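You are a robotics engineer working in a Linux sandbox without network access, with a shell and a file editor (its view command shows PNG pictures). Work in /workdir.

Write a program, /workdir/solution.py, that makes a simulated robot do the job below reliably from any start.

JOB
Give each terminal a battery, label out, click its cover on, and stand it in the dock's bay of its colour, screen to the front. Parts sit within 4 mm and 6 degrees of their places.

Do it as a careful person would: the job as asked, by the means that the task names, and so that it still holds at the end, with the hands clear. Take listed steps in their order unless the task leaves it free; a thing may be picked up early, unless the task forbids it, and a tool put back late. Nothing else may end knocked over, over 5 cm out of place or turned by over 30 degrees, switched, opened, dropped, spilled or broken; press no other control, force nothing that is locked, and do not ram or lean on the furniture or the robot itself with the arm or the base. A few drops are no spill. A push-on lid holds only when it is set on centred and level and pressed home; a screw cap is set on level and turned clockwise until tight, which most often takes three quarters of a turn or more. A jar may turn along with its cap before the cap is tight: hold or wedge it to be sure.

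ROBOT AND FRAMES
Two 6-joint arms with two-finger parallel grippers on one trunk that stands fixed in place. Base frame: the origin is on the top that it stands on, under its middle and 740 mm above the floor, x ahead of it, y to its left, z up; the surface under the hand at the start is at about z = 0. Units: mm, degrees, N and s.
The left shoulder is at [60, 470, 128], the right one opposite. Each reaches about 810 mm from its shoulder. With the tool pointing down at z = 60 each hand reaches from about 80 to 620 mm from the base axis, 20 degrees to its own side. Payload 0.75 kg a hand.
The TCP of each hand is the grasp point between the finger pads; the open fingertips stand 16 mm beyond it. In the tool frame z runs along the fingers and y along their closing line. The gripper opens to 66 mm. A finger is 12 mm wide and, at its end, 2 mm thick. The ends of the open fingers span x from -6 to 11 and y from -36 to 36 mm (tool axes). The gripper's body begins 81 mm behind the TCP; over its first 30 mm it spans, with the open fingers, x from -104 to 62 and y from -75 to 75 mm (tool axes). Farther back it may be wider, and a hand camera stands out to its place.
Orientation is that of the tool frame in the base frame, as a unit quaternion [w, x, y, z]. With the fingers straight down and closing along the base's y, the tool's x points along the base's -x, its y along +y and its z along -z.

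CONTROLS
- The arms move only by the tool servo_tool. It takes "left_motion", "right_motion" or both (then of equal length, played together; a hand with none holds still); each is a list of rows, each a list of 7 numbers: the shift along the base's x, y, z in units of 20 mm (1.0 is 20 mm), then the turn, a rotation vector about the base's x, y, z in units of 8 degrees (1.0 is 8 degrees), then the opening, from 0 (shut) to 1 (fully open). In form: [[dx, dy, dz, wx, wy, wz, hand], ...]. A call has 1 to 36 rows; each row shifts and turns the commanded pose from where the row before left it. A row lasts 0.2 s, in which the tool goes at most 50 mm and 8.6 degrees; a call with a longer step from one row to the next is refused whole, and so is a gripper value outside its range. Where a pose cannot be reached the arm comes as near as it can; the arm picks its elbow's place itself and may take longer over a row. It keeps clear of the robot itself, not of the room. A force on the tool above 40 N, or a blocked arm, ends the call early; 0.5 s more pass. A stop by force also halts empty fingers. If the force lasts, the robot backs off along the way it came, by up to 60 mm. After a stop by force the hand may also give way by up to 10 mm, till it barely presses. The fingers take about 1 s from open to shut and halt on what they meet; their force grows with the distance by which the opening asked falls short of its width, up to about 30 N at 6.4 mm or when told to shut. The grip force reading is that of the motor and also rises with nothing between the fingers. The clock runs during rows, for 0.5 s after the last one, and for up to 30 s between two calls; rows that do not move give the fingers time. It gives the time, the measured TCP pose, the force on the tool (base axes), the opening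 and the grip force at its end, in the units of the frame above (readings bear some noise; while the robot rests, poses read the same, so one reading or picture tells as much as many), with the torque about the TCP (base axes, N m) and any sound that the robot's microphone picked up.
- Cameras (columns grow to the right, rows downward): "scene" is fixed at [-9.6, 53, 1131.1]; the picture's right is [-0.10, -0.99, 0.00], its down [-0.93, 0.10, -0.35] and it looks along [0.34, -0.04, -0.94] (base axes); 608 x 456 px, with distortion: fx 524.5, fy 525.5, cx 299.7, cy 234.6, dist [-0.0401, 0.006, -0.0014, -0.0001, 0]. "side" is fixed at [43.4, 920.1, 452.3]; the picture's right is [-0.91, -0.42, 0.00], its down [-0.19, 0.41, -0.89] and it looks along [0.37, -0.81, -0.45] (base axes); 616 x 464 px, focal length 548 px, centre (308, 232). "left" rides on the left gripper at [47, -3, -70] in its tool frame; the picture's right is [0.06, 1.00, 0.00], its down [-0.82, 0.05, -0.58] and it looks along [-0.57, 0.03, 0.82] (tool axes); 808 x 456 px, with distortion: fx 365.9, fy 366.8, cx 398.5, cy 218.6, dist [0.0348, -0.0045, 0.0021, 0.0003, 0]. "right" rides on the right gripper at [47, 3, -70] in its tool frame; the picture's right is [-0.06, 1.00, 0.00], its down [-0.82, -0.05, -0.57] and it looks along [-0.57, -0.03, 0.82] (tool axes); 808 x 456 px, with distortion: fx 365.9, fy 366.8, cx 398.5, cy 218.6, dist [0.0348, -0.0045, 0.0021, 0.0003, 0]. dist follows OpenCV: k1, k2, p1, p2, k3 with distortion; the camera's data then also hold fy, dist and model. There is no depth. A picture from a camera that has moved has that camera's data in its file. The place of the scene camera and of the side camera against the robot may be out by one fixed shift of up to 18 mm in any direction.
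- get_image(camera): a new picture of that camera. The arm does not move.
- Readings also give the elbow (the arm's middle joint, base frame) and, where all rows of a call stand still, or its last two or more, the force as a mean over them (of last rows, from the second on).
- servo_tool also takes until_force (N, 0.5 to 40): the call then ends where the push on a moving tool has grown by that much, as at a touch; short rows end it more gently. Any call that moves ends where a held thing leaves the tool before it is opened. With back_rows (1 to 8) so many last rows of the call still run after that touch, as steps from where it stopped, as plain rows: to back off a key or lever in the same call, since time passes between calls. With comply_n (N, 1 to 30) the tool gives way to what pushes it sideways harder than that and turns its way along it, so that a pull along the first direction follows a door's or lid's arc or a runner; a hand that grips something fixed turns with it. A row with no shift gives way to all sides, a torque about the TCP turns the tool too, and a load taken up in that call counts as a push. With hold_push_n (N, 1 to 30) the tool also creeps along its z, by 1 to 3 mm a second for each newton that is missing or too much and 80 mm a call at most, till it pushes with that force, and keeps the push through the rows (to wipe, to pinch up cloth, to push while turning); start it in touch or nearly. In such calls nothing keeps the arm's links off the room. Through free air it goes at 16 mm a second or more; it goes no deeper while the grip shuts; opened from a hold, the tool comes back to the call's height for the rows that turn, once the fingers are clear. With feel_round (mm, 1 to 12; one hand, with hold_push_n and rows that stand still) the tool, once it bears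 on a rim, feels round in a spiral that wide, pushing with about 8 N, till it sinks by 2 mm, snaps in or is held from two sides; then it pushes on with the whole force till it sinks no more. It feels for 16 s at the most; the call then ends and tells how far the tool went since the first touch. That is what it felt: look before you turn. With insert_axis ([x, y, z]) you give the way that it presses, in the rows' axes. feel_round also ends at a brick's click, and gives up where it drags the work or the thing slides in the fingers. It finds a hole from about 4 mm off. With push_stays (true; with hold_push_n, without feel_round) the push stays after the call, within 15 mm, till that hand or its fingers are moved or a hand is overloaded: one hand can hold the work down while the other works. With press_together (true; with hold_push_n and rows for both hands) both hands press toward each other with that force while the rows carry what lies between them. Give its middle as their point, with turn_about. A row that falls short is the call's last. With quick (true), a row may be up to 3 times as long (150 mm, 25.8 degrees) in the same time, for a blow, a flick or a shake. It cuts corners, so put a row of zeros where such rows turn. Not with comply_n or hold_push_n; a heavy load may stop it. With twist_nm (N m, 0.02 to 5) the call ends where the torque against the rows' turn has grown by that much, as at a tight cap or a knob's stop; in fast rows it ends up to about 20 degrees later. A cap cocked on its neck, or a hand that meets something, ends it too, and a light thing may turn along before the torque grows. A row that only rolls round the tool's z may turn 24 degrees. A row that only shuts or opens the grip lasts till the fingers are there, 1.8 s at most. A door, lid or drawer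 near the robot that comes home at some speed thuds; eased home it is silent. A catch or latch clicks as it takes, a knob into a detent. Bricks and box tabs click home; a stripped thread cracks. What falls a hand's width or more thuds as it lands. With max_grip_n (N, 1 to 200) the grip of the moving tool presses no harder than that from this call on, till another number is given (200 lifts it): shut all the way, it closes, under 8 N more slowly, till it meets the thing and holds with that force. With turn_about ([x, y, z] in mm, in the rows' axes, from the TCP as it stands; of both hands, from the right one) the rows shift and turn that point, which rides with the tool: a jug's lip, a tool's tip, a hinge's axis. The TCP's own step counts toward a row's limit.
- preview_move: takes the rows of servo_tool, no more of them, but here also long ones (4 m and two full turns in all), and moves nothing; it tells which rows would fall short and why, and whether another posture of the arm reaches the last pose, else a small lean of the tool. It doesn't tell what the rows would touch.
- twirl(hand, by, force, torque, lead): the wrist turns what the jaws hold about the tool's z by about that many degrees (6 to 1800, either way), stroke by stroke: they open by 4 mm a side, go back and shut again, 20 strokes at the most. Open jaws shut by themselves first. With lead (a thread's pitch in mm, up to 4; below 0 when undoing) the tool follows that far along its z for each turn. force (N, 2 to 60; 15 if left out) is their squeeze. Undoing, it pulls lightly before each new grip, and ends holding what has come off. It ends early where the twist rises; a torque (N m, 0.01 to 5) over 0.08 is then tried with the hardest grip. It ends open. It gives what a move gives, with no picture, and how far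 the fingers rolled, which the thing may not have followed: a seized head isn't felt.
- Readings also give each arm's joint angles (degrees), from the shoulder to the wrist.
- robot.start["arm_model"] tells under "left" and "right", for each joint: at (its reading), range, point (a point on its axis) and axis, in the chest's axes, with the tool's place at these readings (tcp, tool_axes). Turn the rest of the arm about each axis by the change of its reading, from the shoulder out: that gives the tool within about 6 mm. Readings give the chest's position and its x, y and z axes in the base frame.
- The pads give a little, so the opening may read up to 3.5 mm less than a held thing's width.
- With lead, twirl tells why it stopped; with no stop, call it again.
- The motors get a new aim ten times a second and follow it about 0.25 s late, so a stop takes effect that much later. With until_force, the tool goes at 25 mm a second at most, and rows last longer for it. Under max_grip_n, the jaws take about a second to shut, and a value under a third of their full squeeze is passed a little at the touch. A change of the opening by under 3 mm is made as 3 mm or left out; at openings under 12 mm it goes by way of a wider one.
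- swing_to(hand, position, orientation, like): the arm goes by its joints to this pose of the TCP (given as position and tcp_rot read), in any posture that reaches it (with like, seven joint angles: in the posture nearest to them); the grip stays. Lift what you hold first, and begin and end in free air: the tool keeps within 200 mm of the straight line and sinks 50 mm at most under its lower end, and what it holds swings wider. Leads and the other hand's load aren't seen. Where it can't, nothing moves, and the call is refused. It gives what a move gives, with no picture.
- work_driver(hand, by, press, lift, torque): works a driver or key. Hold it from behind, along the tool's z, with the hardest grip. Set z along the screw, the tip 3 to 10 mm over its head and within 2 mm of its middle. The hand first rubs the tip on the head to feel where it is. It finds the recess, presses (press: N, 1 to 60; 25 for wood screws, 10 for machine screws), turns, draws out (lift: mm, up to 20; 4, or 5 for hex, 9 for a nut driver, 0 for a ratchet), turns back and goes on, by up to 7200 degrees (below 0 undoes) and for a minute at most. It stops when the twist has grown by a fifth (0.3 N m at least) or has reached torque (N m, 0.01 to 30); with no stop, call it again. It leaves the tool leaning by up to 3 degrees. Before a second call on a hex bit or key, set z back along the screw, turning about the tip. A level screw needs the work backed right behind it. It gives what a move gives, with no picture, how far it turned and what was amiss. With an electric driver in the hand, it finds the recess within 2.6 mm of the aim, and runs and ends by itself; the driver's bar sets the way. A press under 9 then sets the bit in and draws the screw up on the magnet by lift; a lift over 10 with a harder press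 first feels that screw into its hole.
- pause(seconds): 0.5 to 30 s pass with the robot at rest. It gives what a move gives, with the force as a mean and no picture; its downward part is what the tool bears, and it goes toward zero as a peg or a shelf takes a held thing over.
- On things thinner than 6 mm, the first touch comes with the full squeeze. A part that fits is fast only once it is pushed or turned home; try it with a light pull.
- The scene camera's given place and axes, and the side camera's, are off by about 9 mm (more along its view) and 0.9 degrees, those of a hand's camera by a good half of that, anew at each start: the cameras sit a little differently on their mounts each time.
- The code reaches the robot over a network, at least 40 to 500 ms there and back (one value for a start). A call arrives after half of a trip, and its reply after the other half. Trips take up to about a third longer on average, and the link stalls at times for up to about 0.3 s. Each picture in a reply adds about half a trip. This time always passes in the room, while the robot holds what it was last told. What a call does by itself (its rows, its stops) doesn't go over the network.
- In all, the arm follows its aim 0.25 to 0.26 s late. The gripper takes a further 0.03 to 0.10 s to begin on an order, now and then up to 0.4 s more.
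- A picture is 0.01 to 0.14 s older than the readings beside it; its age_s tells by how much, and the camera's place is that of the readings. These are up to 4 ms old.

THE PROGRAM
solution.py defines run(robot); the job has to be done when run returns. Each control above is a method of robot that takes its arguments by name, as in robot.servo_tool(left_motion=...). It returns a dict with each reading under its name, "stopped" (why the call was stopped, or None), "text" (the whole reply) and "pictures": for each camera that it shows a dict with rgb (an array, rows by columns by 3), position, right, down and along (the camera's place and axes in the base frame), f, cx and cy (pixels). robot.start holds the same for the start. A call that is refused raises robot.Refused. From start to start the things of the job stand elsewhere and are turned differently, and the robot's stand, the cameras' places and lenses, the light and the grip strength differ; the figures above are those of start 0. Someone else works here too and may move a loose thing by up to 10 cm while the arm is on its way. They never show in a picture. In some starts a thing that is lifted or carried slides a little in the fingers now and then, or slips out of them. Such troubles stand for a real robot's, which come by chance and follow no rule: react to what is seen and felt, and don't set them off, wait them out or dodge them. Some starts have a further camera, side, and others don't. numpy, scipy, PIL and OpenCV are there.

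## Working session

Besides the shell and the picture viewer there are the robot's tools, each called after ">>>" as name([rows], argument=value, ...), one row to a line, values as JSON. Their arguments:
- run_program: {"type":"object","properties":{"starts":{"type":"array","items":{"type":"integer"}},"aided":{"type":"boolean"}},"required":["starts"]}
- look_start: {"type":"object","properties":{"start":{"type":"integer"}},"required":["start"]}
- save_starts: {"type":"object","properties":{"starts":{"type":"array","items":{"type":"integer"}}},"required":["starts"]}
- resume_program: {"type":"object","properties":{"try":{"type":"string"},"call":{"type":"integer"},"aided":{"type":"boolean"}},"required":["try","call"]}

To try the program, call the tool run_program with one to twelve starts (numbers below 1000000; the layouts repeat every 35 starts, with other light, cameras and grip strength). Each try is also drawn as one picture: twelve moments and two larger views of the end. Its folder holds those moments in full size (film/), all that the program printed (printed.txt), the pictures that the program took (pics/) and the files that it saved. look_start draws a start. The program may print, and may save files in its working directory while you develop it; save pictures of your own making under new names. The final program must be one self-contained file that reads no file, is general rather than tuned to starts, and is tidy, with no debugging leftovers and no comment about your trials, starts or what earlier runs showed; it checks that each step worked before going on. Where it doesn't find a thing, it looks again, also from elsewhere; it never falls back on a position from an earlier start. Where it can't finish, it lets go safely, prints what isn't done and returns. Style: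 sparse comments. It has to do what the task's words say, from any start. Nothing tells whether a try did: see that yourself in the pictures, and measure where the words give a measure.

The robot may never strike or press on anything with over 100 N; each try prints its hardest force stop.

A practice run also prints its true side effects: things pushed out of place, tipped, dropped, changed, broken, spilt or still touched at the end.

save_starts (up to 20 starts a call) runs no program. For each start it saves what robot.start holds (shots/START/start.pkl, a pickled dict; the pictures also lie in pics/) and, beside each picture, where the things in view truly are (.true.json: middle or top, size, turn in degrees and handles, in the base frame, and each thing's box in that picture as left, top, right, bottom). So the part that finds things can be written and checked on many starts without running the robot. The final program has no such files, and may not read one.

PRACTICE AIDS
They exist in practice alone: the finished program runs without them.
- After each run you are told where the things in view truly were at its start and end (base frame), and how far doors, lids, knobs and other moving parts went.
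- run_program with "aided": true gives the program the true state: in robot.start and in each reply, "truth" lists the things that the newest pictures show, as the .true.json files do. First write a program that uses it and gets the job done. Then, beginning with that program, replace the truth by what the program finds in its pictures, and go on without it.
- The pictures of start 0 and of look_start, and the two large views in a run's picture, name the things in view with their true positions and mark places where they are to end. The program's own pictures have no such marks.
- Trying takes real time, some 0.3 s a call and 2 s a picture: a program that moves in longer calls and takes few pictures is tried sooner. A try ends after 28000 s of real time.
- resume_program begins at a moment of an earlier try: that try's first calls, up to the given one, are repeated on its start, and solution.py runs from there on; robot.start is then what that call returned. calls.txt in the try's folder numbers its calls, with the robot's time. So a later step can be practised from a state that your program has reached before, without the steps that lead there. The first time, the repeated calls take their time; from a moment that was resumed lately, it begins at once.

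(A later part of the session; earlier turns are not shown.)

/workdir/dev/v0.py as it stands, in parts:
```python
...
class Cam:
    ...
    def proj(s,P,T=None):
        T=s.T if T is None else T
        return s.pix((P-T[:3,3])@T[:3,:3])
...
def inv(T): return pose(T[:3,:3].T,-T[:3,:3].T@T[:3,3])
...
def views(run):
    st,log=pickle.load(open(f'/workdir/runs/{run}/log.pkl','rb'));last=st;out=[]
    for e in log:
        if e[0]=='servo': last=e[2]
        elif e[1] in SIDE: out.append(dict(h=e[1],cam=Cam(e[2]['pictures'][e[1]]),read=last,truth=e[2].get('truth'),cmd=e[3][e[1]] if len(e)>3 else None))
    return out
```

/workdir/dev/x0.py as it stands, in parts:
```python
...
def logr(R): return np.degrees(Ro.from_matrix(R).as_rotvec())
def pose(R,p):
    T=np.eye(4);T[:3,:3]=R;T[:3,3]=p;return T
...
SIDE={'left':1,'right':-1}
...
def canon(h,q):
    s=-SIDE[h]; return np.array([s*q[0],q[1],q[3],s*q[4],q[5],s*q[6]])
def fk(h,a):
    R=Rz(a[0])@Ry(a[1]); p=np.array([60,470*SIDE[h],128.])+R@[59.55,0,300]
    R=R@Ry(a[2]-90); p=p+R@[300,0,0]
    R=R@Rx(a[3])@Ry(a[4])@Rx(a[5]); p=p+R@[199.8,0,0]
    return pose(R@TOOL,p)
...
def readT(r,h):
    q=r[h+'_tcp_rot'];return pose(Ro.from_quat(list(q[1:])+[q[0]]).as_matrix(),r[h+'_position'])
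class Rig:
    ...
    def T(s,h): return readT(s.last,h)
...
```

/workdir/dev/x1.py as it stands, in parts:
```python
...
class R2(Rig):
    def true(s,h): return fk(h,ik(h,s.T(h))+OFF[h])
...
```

View /workdir/start0/pics/000_scene.png

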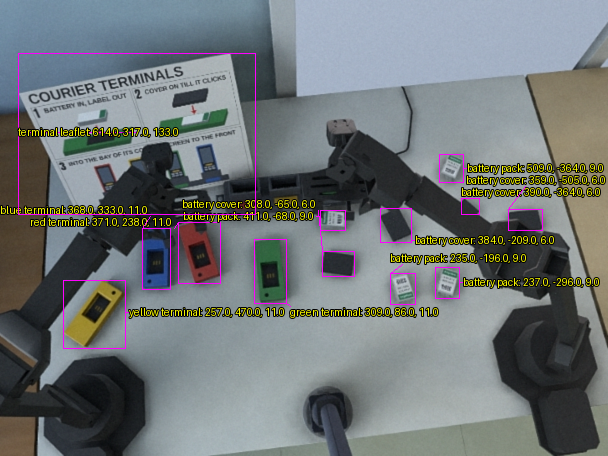

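```bash
cd /workdir; cat tmp/mont.py dev/plot.py dev/ba1.py; ls runs/008_start1 runs/008_start1/pics; python3 -c "
import json;d=json.load(open('shots/0/pics/000_scene.true.json'));print(json.dumps(d)[:2500])"
```

```text
import sys,cv2,numpy as np
def mont(files,out,cols,scale=1):
    ims=[cv2.imread(f) for f in files]
    h,w=max(i.shape[0] for i in ims),max(i.shape[1] for i in ims)
    rows=(len(ims)+cols-1)//cols
    M=np.zeros((rows*h,cols*w,3),np.uint8)
    for k,i in enumerate(ims):
        M[k//cols*h:k//cols*h+i.shape[0],k%cols*w:k%cols*w+i.shape[1]]=i
        cv2.putText(M,files[k][-28:],(k%cols*w+5,k//cols*h+15),0,0.5,(0,255,255),1)
    if scale!=1: M=cv2.resize(M,None,fx=scale,fy=scale,interpolation=cv2.INTER_AREA if scale<1 else cv2.INTER_CUBIC)
    cv2.imwrite(out,M)
if __name__=='__main__':
    mont(sys.argv[4:],sys.argv[1],int(sys.argv[2]),float(sys.argv[3]))
import numpy as np,cv2
COL=[(200,0,0),(0,0,220),(0,150,0),(150,0,150),(0,150,200),(0,0,0),(150,150,0)]
def panel(series,title='',w=400,h=220,line=True,yl=None):
    im=np.full((h,w,3),255,np.uint8)
    X=np.concatenate([np.asarray(s[0],float) for s in series]);Y=np.concatenate([np.asarray(s[1],float) for s in series])
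    x0,x1,y0,y1=np.nanmin(X),np.nanmax(X)+1e-9,np.nanmin(Y),np.nanmax(Y)+1e-9
    if yl: y0,y1=yl
    f=lambda x,y:(int(40+(x-x0)/(x1-x0)*(w-50)),int(h-18-(y-y0)/(y1-y0)*(h-36)))
    if y0<0<y1: cv2.line(im,f(x0,0),f(x1,0),(190,190,190))
    for k,(x,y) in enumerate(series):
        P=[f(a,b) for a,b in zip(x,y) if np.isfinite(b)]
        for i,p in enumerate(P):
            cv2.circle(im,p,2 if not line else 1,COL[k%7],-1)
            if line and i: cv2.line(im,P[i-1],p,COL[k%7])
    for t,p in((f'{y1:.2f}',(0,22)),(f'{y0:.2f}',(0,h-18)),(f'{x0:.1f}',(35,h-3)),(f'{x1:.1f}',(w-45,h-3)),(title,(80,12))): cv2.putText(im,t,p,0,0.38,(0,0,0))
    return im
def grid(ps,cols,out):
    while len(ps)%cols: ps.append(np.zeros_like(ps[0]))
    cv2.imwrite(out,np.vstack([np.hstack(ps[i:i+cols]) for i in range(0,len(ps),cols)]))
from ba0 import *
def jac_cols(h,a,Tc):
    P,A,_=frames(h,a);return np.array([np.r_[np.cross(A[j],Tc[:3,3]-P[j])*np.pi/180,A[j]] for j in range(6)]).T
for run in sys.argv[1:]:
  V=pickle.load(open(f'/workdir/tmp/{run}.pkl','rb'));MT={h:mount(h,V) for h in SIDE};prev={}
  for v in V:
    v['a']=ik(v['h'],v['cam'].T@inv(MT[v['h']]));v['tau']=torques(v['h'],v['a']);v['dir']=np.sign(v['a']-prev.get(v['h'],v['a']));prev[v['h']]=v['a']
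  V=[v for v in V if v['fit'] and np.mean(np.abs(v['fit']['r'])<1.5)>.8]
  for v in V:
    f=v['fit'];ok=np.abs(f['r'])<1.5;v['o']=[f[k][ok] for k in('K','X','q','n','MO')]
  O0=[truthT(t) for t in V[0]['truth'][:12]];iscov=np.array([t['name']=='battery cover' for t in V[0]['truth'][:12]])
  G=dict(off=np.full(12,3.),comp=np.tile([0,.3,.5,2,2,0],2),dirn=np.full(12,.5),lin=np.full(12,1.),sin2=np.full(24,.5),he=np.tile([4,4,4,.5,.5,.5],2),intr=np.tile([3,3,3,.02],2),obj=np.full(36,.3),size=np.ones(6),view=np.tile([.3]*6,len(V)))
  for use in (['view'],['intr'],['dirn'],['lin'],['sin2'],[]):
    sg={k:(g if k in use+['off','comp','he','obj','size'] else g*0) for k,g in G.items()};sg=np.concatenate(list(sg.values()));ix=dict(zip(G,np.split(np.arange(len(sg)),np.cumsum([len(g) for g in G.values()]))))
    x=np.zeros(len(sg))
    for it in range(7):
      H=np.eye(len(sg));b=-x/(sg+1e-12);rr=[]
      O=np.array([pose(Rz(o[2])@T[:3,:3],T[:3,3]+[o[0],o[1],0]) for o,T in zip(x[ix['obj']].reshape(12,3),O0)])
      for iv,v in enumerate(V):
        s=int(v['h']=='right');sl=lambda k,n:ix[k][s*n:s*n+n];ar=np.radians(v['a'])
        B=np.zeros((6,len(sg)));j=np.arange(6)
        B[j,sl('off',6)]=1;B[j,sl('comp',6)]=v['tau'];B[j,sl('dirn',6)]=v['dir'];B[j,sl('lin',6)]=ar;B[j,sl('sin2',12)[:6]]=np.sin(2*ar);B[j,sl('sin2',12)[6:]]=np.cos(2*ar);B[j,ix['view'][iv*6:iv*6+6]]=1
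        a=v['a']+B@x;he=x[sl('he',6)];Tt=fk(v['h'],a);Tc=Tt@pose(rotv(he[3:]),he[:3])@MT[v['h']]
        K,X,q,n,MO=v['o'];sn=np.c_[np.sign(X[:,:2]),X[:,2]>6];sz=x[ix['size']];X=X+sn*np.where(iscov[K][:,None],sz[:3],sz[3:])
        W=np.einsum('nij,nj->ni',O[K,:3,:3],X)+O[K,:3,3];cam=v['cam']
        p,g=hat_jac(cam,Tc,W,n);u=(p-cam.c)/cam.f;Ji=np.c_[(u*n).sum(1),n,(u*n).sum(1)*(u*u).sum(1)*366]
        r=((q-p)*n).sum(1)-Ji@x[sl('intr',4)];Jc=-np.c_[g,np.cross(W-Tc[:3,3],g)*np.pi/180]
        J=Jc@jac_cols(v['h'],a,Tc)@B;J[:,sl('intr',4)]=Ji
        J[:,sl('he',6)]=-np.c_[g@Tt[:3,:3],np.cross(W-Tt[:3,3],g)@Tt[:3,:3]*np.pi/180]
        i=np.arange(len(K));ob=ix['obj'][0]+3*K;J[i,ob]=g[:,0];J[i,ob+1]=g[:,1];J[i,ob+2]=np.cross(W-O[K,:3,3],g)[:,2]*np.pi/180
        gs=np.einsum('ni,nij->nj',g,O[K,:3,:3])*sn;J[:,ix['size']]=np.c_[gs*iscov[K][:,None],gs*~iscov[K][:,None]]
        w=.7/np.sqrt(1+(np.mean(r*r)/(1.0 if it>2 else 25 if it>0 else 1e4))**2);J=J*sg*w;H+=J.T@J;b+=J.T@r*w;rr.append(r);v['pred']=Tc
      x+=np.linalg.solve(H,b)*sg
    print(run,use,'rms',np.percentile([np.sqrt(np.mean(r*r)) for r in rr],[25,50,75,90,100]),*[f'{k} {x[ix[k]]}' for k in use if k not in('view','sin2') and len(use)<3])
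    if use==['view']:
        for s in SIDE: print('   view sd',x[ix['view']].reshape(-1,6)[[v['h']==s for v in V]].std(0))
        print('   size',x[ix['size']],'comp',x[ix['comp']])

  print(*[f'{k} {x[ix[k]]}' for k in('off','comp','he','size')],sep='\n')
  for v in V: v['fit']=fitcam(v,things_of(v),v['pred'],(6,4,3,3),(2,2,2,.5,.5,.5))
  pickle.dump(V,open(f'/workdir/tmp/{run}b.pkl','wb'))
runs/008_start1:
calls.txt
film
film.png
log.pkl
pics
printed.txt
solution.py

runs/008_start1/pics:
000_left.json
000_left.png
000_right.json
000_right.png
000_scene.json
000_scene.png
000_side.json
000_side.png
005_right.json
005_right.png
007_right.json
007_right.png
010_right.json
010_right.png
012_right.json
012_right.png
014_right.json
014_right.png
017_right.json
017_right.png
021_right.json
021_right.png
023_right.json
023_right.png
025_right.json
025_right.png
028_right.json
028_right.png
031_right.json
031_right.png
033_right.json
033_right.png
037_right.json
037_right.png
042_right.json
042_right.png
044_right.json
044_right.png
046_right.json
046_right.png
051_right.json
051_right.png
054_left.json
054_left.png
056_left.json
056_left.png
{"time_s": 0.0, "things": [{"name": "red terminal", "centre": [371.0, 238.0, 11.0], "size": [56.0, 136.0, 21.0], "yaw": 103.0, "tilt": 0, "foot_top_z": [0.0, 21.0], "box": [178, 222, 220, 283]}, {"name": "battery pack", "centre": [509.0, -364.0, 9.0], "size": [36.0, 56.0, 18.0], "yaw": -123.0, "tilt": 0, "foot_top_z": [0.0, 18.0], "box": [439, 154, 463, 182]}, {"name": "yellow terminal", "centre": [257.0, 470.0, 11.0], "size": [56.0, 136.0, 21.0], "yaw": -127.0, "tilt": 0, "foot_top_z": [0.0, 21.0], "box": [63, 280, 125, 348]}, {"name": "battery pack", "centre": [411.0, -68.0, 9.0], "size": [36.0, 56.0, 18.0], "yaw": -12.0, "tilt": 0, "foot_top_z":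 [0.0, 18.0], "box": [320, 210, 345, 230]}, {"name": "green terminal", "centre": [309.0, 86.0, 11.0], "size": [56.0, 136.0, 21.0], "yaw": 90.0, "tilt": 0, "foot_top_z": [0.0, 21.0], "box": [254, 239, 286, 303]}, {"name": "battery pack", "centre": [235.0, -196.0, 9.0], "size": [36.0, 56.0, 18.0], "yaw": 98.0, "tilt": 0, "foot_top_z": [0.0, 18.0], "box": [390, 273, 415, 304]}, {"name": "blue terminal", "centre": [368.0, 333.0, 11.0], "size": [56.0, 136.0, 21.0], "yaw": 88.0, "tilt": 0, "foot_top_z": [0.0, 21.0], "box": [142, 228, 170, 289]}, {"name": "battery pack", "centre": [237.0, -296.0, 9.0], "size": [36.0, 56.0, 18.0], "yaw": -116.0, "tilt": 0, "foot_top_z": [0.0, 18.0], "box": [435, 267, 459, 298]}, {"name": "battery cover", "centre": [308.0, -65.0, 6.0], "size": [46.0, 67.0, 12.0], "yaw": -15.0, "tilt": 0, "foot_top_z": [0.0, 12.0], "box": [322, 251, 354, 276]}, {"name": "battery cover", "centre": [384.0, -209.0, 6.0], "size": [46.0, 67.0, 12.0], "yaw": -73.0, "tilt": 0, "foot_top_z": [0.0, 12.0], "box": [380, 208, 411, 242]}, {"name": "battery cover", "centre": [390.0, -364.0, 6.0], "size": [46.0, 67.0, 12.0], "yaw": 37.0, "tilt": 0, "foot_top_z": [0.0, 12.0], "box": [461, 198, 479, 214]}, {"name": "battery cover", "centre": [359.0, -505.0, 6.0], "size": [46.0, 67.0, 12.0], "yaw": 178.0, "tilt": 0, "foot_top_z": [0.0, 12.0], "box": [508, 209, 542, 230]}, {"name": "terminal leaflet", "centre": [614.0, 317.0, 133.0], "size": [420.0, 193.0, 265.0], "yaw": -84.0, "tilt": 0, "foot_top_z": [0.0, 265.0], "box": [18, 53, 255, 214]}]}
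```

```bash
cd /workdir; python3 tmp/mont.py tmp/m.png 2 0.9 runs/008_start1/pics/0{17,25,33,44,51}_right.png runs/008_start1/pics/056_left.png; python3 tmp/mont.py tmp/m2.png 3 0.9 shots/{1,3,7,12,22,33}/pics/000_scene.png
```

```text
(no output)
```

View /workdir/tmp/m.png

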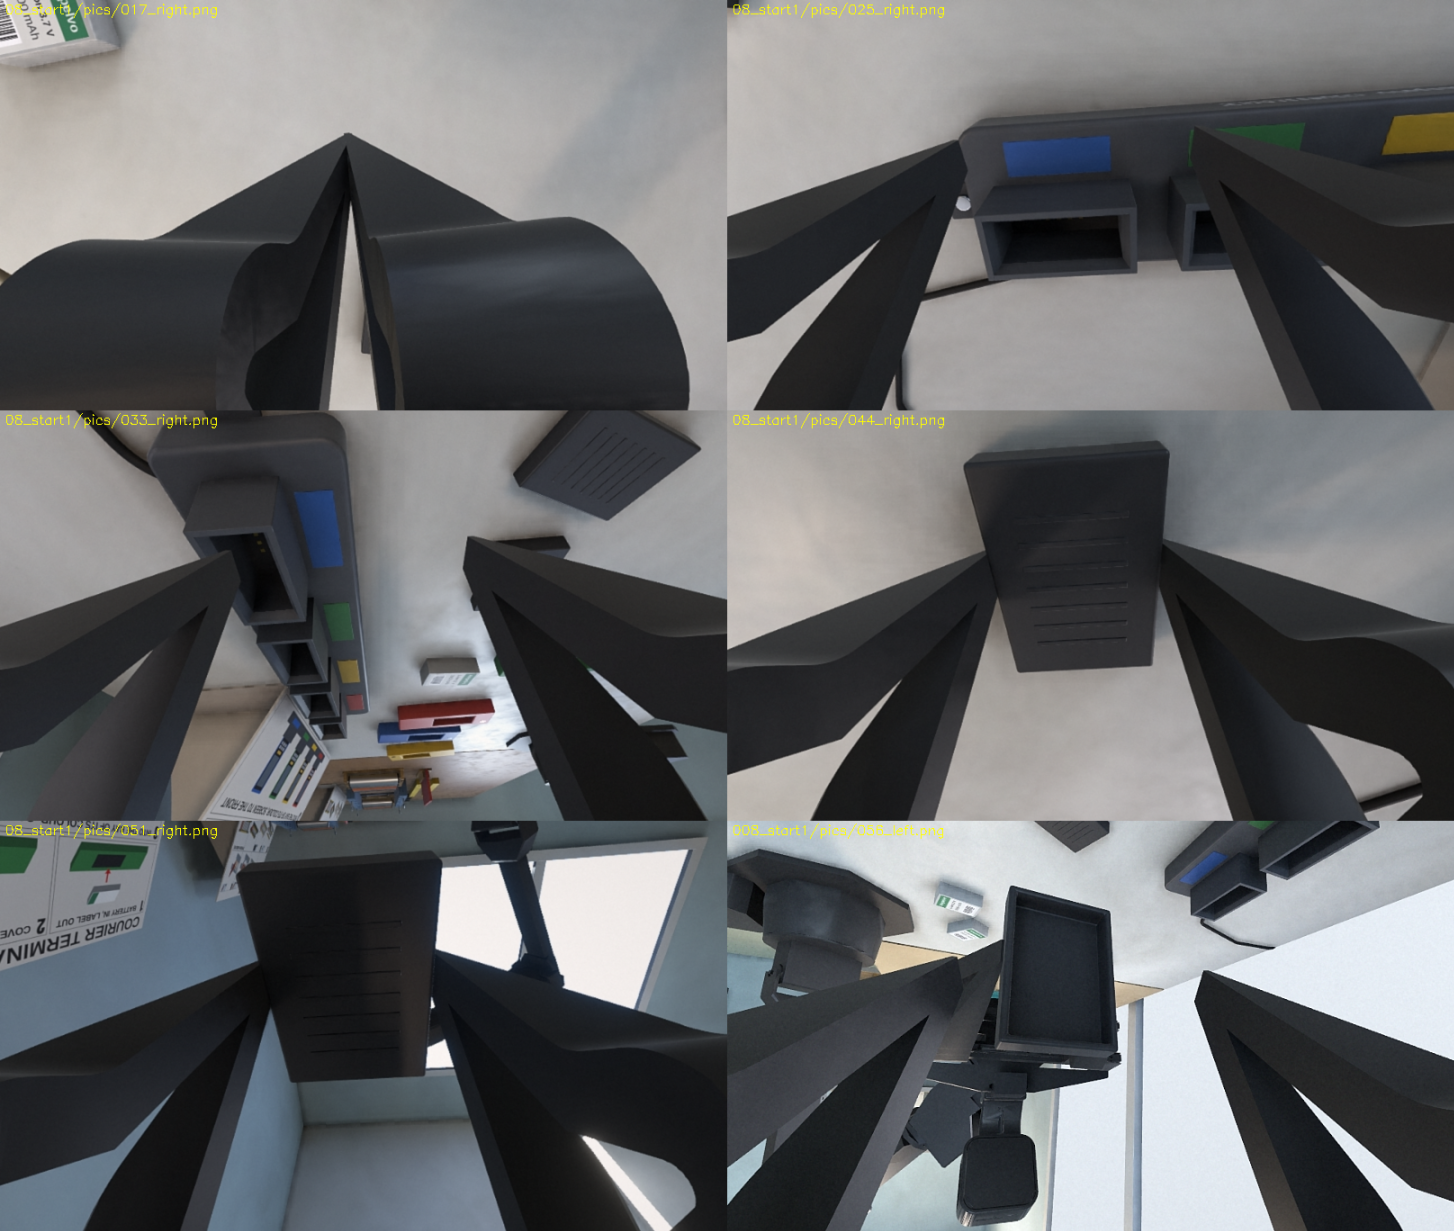

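View /workdir/tmp/m2.png

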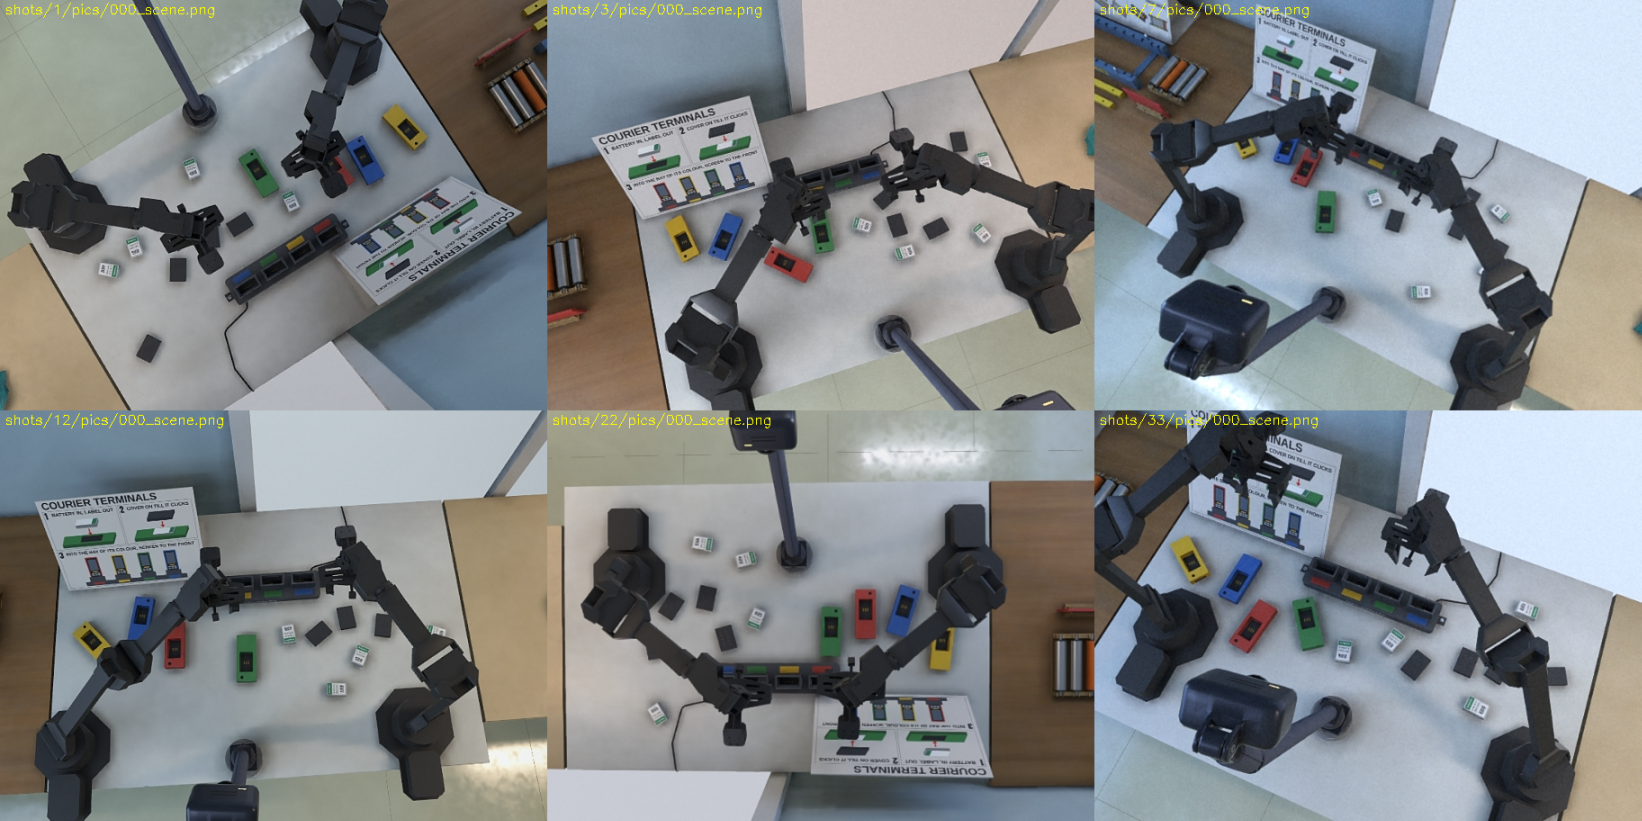

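```bash
cd /workdir/dev; df -h /workdir | tail -1; cat > /tmp/q.py <<'E'
import sys;sys.path.insert(0,'/workdir/dev')
from f0 import *
import json
for s in range(35):
    d=pickle.load(open(f'/workdir/shots/{s}/start.pkl','rb'));t=json.load(open(f'/workdir/shots/{s}/pics/000_scene.true.json'))['things']
    L=[x for x in t if 'leaf' in x['name']]
    print(s,np.round(d['left_position']),np.round(d['right_position']),[(x['centre'],x['yaw']) for x in L],set(x['foot_top_z'][0] for x in t),[x['name'] for x in t[13:]])
for run in('007_start0','007_start7'):
  V=views(run)
  for h in SIDE:
    W=[]
    for v in V:
        if v['h']!=h: continue
        s=v['cam'].rgb[::4,::4].reshape(-1,3).astype(float);m=s.max(1);k=(m>np.percentile(m,55))&(s.min(1)>.68*m)&(m<250);w=np.median(s[k],0);W.append([w[1],100*w[0]/w[1],100*w[2]/w[1]])
    print(run,h,np.percentile(W,[0,50,100],axis=0).T.round())
E
python3 /tmp/q.py
```

```text
/dev/vda        252G  2.5G   79G   4% /
0 [342. 240. 231.] [346. -62. 229.] [([614.0, 317.0, 133.0], -84.0)] {0.0} []
1 [316. 159. 270.] [ 307. -174.  231.] [([639.0, 316.0, 133.0], -90.0)] {0.0} []
2 [293. 199. 286.] [285. -28. 229.] [([578.0, 380.0, 133.0], -87.0)] {0.0} []
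3 [313. 164. 262.] [ 331. -120.  230.] [([629.0, 408.0, 133.0], -90.0)] {0.0} []
4 [298. 190. 262.] [345. -67. 228.] [([567.0, 365.0, 133.0], -83.0)] {0.0} []
5 [308. 174. 268.] [279. -68. 262.] [([638.0, 371.0, 133.0], -90.0)] {0.0} []
6 [338. 101. 253.] [ 323. -143.  252.] [([626.0, 331.0, 133.0], -89.0)] {0.0} []
7 [315. 160. 257.] [ 333. -115.  230.] [([629.0, 408.0, 133.0], -90.0)] {0.0} []
8 [317. 156. 278.] [ 319. -150.  270.] [([630.0, 354.0, 133.0], -89.0)] {0.0} []
9 [325. 138. 230.] [275. -86. 274.] [([579.0, 408.0, 133.0], -90.0)] {0.0} []
10 [319. 152. 230.] [ 317. -156.  284.] [([616.0, 295.0, 133.0], -83.0)] {0.0} []
11 [430. 411. 253.] [288. -14. 228.] [([631.0, 397.0, 133.0], -91.0)] {0.0} []
12 [351.  36. 228.] [ 384. -290.  231.] [([626.0, 298.0, 133.0], -88.0)] {0.0} []
13 [323. 143. 230.] [ 321. -149.  273.] [([612.0, 322.0, 133.0], -84.0)] {0.0} []
14 [348. 331. 264.] [287.  -0. 228.] [([635.0, 411.0, 133.0], -89.0)] {0.0} []
15 [329. 128. 230.] [ 298. -190.  273.] [([629.0, 358.0, 133.0], -90.0)] {0.0} []
16 [335. 113. 263.] [ 332. -116.  230.] [([582.0, 261.0, 133.0], -87.0)] {0.0} []
17 [349.  53. 229.] [ 314. -160.  231.] [([638.0, 266.0, 133.0], -89.0)] {0.0} []
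18 [355. 221. 231.] [ 334. -110.  230.] [([629.0, 395.0, 133.0], -87.0)] {0.0} []
19 [288. 207. 316.] [ 336. -102.  229.] [([631.0, 337.0, 133.0], -89.0)] {0.0} []
20 [320. 150. 230.] [ 323. -141.  231.] [([582.0, 388.0, 133.0], -91.0)] {0.0} []
21 [306. 287. 309.] [287.  -0. 225.] [([629.0, 408.0, 133.0], -90.0)] {0.0} []
22 [322. 146. 230.] [ 334. -108.  230.] [([481.0, 263.0, 133.0], -91.0)] {0.0} []
23 [348.  59. 229.] [ 307. -174.  231.] [([633.0, 275.0, 133.0], -89.0)] {0.0} []
24 [332. 254. 278.] [287.  -8. 229.] [([620.0, 389.0, 133.0], -86.0)] {0.0} []
25 [316. 159. 254.] [ 332. -120.  230.] [([636.0, 402.0, 133.0], -89.0)] {0.0} []
26 [317. 155. 231.] [340. -94. 253.] [([625.0, 362.0, 133.0], -89.0)] {0.0} []
27 [310. 169. 230.] [275. -84. 284.] [([602.0, 327.0, 133.0], -80.0)] {0.0} []
28 [397. 306. 231.] [348. -52. 229.] [([621.0, 387.0, 133.0], -86.0)] {0.0} []
29 [292. 200. 278.] [284. -40. 252.] [([629.0, 327.0, 133.0], -88.0)] {0.0} []
30 [326. 136. 230.] [ 326. -133.  267.] [([627.0, 312.0, 133.0], -87.0)] {0.0} []
31 [344.  73. 229.] [ 358. -299.  252.] [([536.0, 268.0, 133.0], -88.0)] {0.0} []
32 [365. 298. 232.] [347. -60. 229.] [([628.0, 410.0, 133.0], -89.0)] {0.0} []
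33 [313. 279. 338.] [348. -51. 229.] [([479.0, 408.0, 133.0], -90.0)] {0.0} []
34 [316. 158. 230.] [275. -86. 281.] [([567.0, 276.0, 133.0], -86.0)] {0.0} []
007_start0 left [[148. 164. 181.]
 [ 99. 100. 103.]
 [ 95.  97.  99.]]
007_start0 right [[130. 153. 168.]
 [ 95.  97.  99.]
 [102. 103. 105.]]
007_start7 left [[170. 185. 214.]
 [ 95.  96.  99.]
 [102. 106. 109.]]
007_start7 right [[151. 191. 207.]
 [100. 105. 107.]
 [ 98. 101. 105.]]
```

```bash
cd /workdir/dev; cat > /tmp/q.py <<'E'
import sys;sys.path.insert(0,'/workdir/dev')
from f0 import *
out=[]
for run in('007_start0','007_start1','007_start7'):
  V=pickle.load(open(f'/workdir/tmp/{run}bb.pkl','rb'));c={'t':[],'b':[]}
  for v in V:
    if not v.get('fit'): continue
    Tc=v['fit']['Tc']
    for t in v['truth'][:12]:
        k='t' if 'terminal' in t['name'] else 'b' if 'pack' in t['name'] else None
        if not k: continue
        p=v['cam'].proj(np.array([t['centre']]),Tc)[0];d=np.linalg.norm(t['centre']-Tc[:3,3]);z=(t['centre']-Tc[:3,3])@Tc[:3,2]
        if z>30 and 300<p[0]<500 and 60<p[1]<300 or z>30 and 100<p[0]<700 and 50<p[1]<100: c[k].append((d,p,v['cam'].rgb))
  for k in 'tb':
    for d,p,rgb in sorted(c[k],key=lambda a:a[0])[:2]:
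        r=int((85 if k=='t' else 45)*366/d);im=cv2.getRectSubPix(rgb,(2*r,2*r),tuple(map(float,p)));out.append(cv2.resize(im,(360,360),interpolation=cv2.INTER_CUBIC)[...,::-1])
cv2.imwrite('/workdir/tmp/m.png',np.vstack([np.hstack(out[i:i+4]) for i in range(0,12,4)]))
for s in range(35):
    d=pickle.load(open(f'/workdir/shots/{s}/start.pkl','rb'))
    e=[np.linalg.norm(fk(h,canon(h,d[h+'_joint angles']))[:3,3]-d[h+'_position']) for h in SIDE]
    print('%.1f %.1f|'%tuple(e),end='')
E
python3 /tmp/q.py
```

```text
0.5 0.4|0.2 0.4|0.3 0.6|0.3 0.5|0.4 0.2|0.3 0.5|0.4 0.2|0.8 1.0|0.4 0.6|0.2 0.6|0.3 0.2|0.4 0.6|0.2 0.3|0.3 0.5|0.4 0.7|0.3 0.2|0.1 0.6|0.4 0.6|0.1 0.4|0.3 0.3|0.5 0.6|0.3 0.6|0.3 0.4|0.7 0.5|0.3 0.5|0.3 0.4|0.2 0.4|0.7 0.3|0.7 0.4|0.2 0.3|0.5 0.5|0.5 0.3|0.2 0.4|0.5 0.3|0.2 0.7|
```

View /workdir/tmp/m.png

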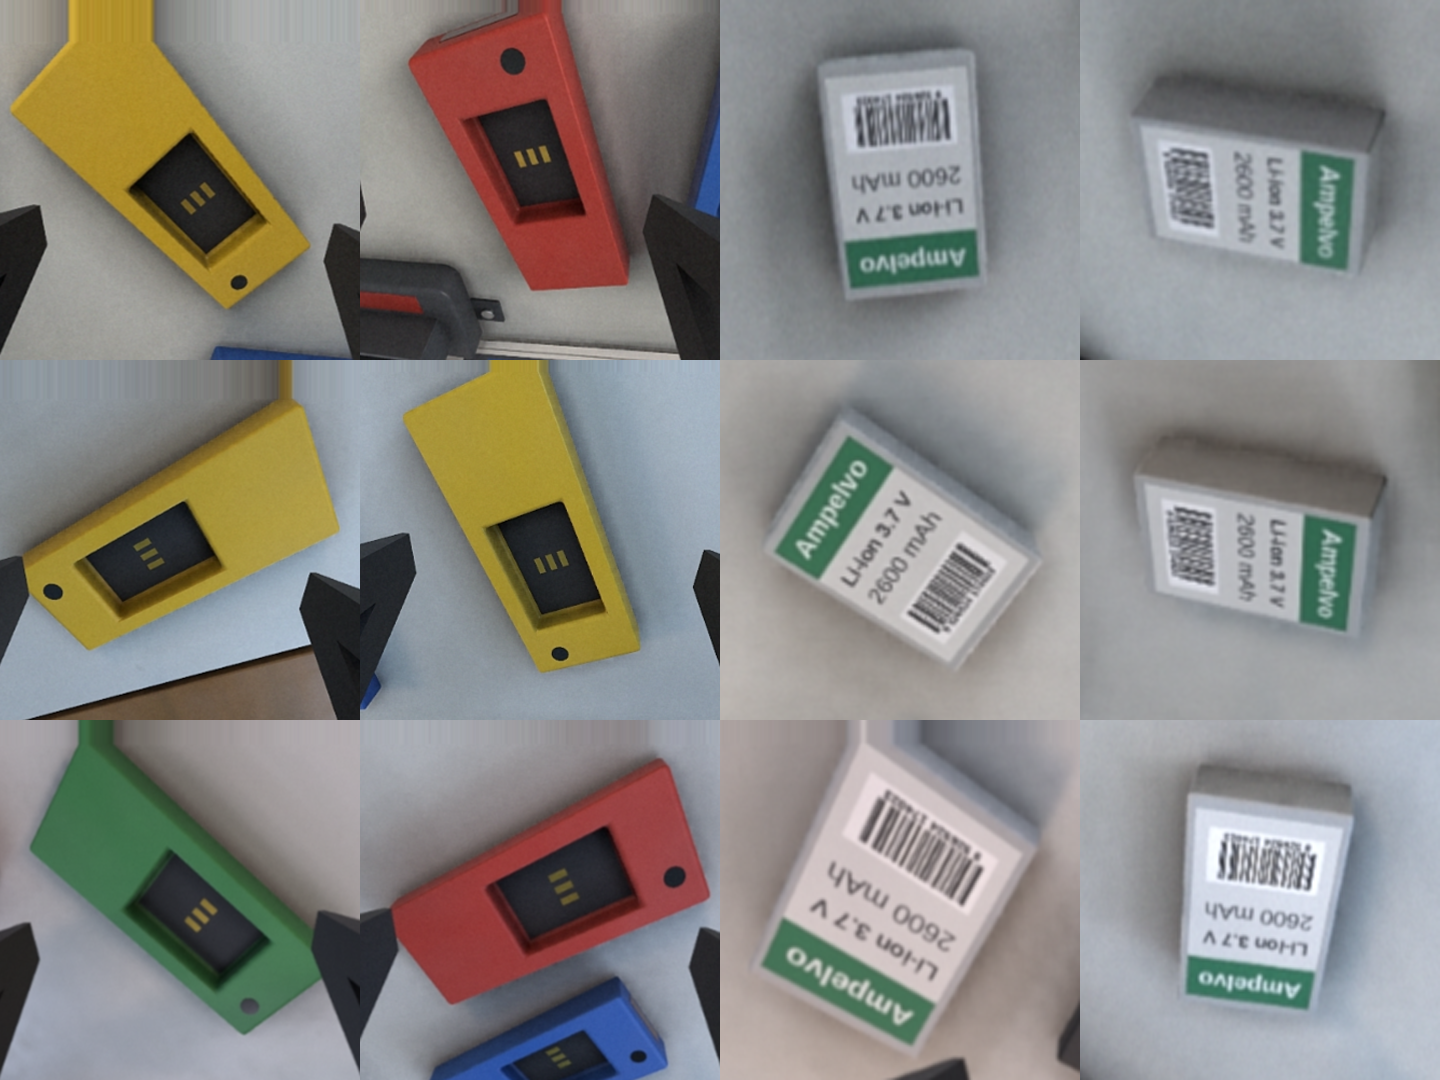

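```bash
cd /workdir/dev; cat > /tmp/q.py <<'E'
import sys;sys.path.insert(0,'/workdir/dev')
from f0 import *
np.set_printoptions(precision=2)
MT={h:pose(Ro.from_euler('ZYX',[90-3.45*SIDE[h],0,-35.11],degrees=True).as_matrix(),[47.2,-2.9*SIDE[h],-69.5]) for h in SIDE}
for run in('007_start0','007_start7'):
  V=views(run)
  for h in SIDE:
    A=[];B=[];C=[]
    for v in V:
        if v['h']!=h: continue
        Tc=v['cam'].T@inv(MT[h]);Tr=readT(v['read'],h);Tj=fk(h,canon(h,v['read'][h+'_joint angles']))
        f=lambda a,b:np.r_[(inv(a)@b)[:3,3],logr((inv(a)@b)[:3,:3])]
        A.append(f(Tc,Tr));B.append(f(Tc,Tj));C.append(f(Tj,Tr))
    for n,X in(('cam-tcp',A),('cam-jnt',B),('jnt-tcp',C)): print(run,h,n,np.mean(X,0),np.std(X,0))
print(V[3]['read']['left_position'],V[3]['read']['left_tcp_rot'],V[3]['read']['left_joint angles'],V[3]['read'].keys())
st,log=pickle.load(open('/workdir/runs/007_start0/log.pkl','rb'));print({k:v for k,v in st['pictures']['left'].items() if k!='rgb'})
E
python3 /tmp/q.py
```

```text
007_start0 left cam-tcp [ 0.32 -0.24 -0.21 -0.01  0.03  0.09] [0.52 0.66 0.21 0.06 0.05 0.04]
007_start0 left cam-jnt [ 0.37 -0.21 -0.06 -0.01  0.04  0.15] [0.52 0.67 0.23 0.05 0.04 0.04]
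007_start0 left jnt-tcp [-0.05 -0.03 -0.15  0.   -0.02 -0.06] [0.24 0.2  0.17 0.07 0.07 0.06]
007_start0 right cam-tcp [ 0.24 -0.28 -0.13  0.01 -0.02  0.15] [0.47 0.49 0.25 0.05 0.05 0.04]
007_start0 right cam-jnt [ 0.31 -0.27 -0.04 -0.01  0.02  0.09] [0.43 0.55 0.34 0.05 0.04 0.04]
007_start0 right jnt-tcp [-0.07 -0.01 -0.08  0.02 -0.04  0.06] [0.2  0.2  0.22 0.07 0.05 0.05]
007_start7 left cam-tcp [-0.05 -0.42  0.08  0.04  0.02 -0.  ] [0.69 0.55 0.2  0.08 0.09 0.05]
007_start7 left cam-jnt [-0.01 -0.39  0.12  0.05  0.05  0.03] [0.73 0.53 0.33 0.08 0.1  0.05]
007_start7 left jnt-tcp [-0.04 -0.03 -0.03 -0.01 -0.03 -0.04] [0.25 0.25 0.29 0.05 0.06 0.07]
007_start7 right cam-tcp [-0.04 -0.34  0.06 -0.    0.05  0.06] [0.61 0.39 0.21 0.1  0.05 0.05]
007_start7 right cam-jnt [ 0.02 -0.31  0.12 -0.01  0.1   0.01] [0.65 0.39 0.29 0.09 0.06 0.05]
007_start7 right jnt-tcp [-0.07 -0.03 -0.07  0.01 -0.05  0.05] [0.21 0.2  0.27 0.06 0.06 0.05]
[229.2, 215.1, 114.3] [0.12, 0.702, 0.701, -0.034] [55.5, -14.2, 0.0, 128.9, 1.7, 51.0, -35.5] dict_keys(['stopped', 'time_s', 'left_position', 'left_tcp_rot', 'left_contact_force', 'left_mean force', 'left_torque', 'left_finger_gap', 'left_grip_force', 'left_joint angles', 'left_elbow', 'right_position', 'right_tcp_rot', 'right_contact_force', 'right_mean force', 'right_torque', 'right_finger_gap', 'right_grip_force', 'right_joint angles', 'right_elbow', "left joints allow a turn about the tool's z of", 'chest position', 'chest axes', 'truth', 'pictures'])
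{'position': array([296.7, 236.4, 301.5]), 'right': array([-0.06,  1.  ,  0.01]), 'down': array([0.83, 0.04, 0.56]), 'along': array([ 0.56,  0.04, -0.83]), 'f': 365.9, 'cx': 398.5, 'cy': 218.6, 'fy': 366.8, 'dist': array([ 0.03, -0.  ,  0.  ,  0.  ,  0.  ]), 'model': 'radial', 'age_s': 0.04}
```

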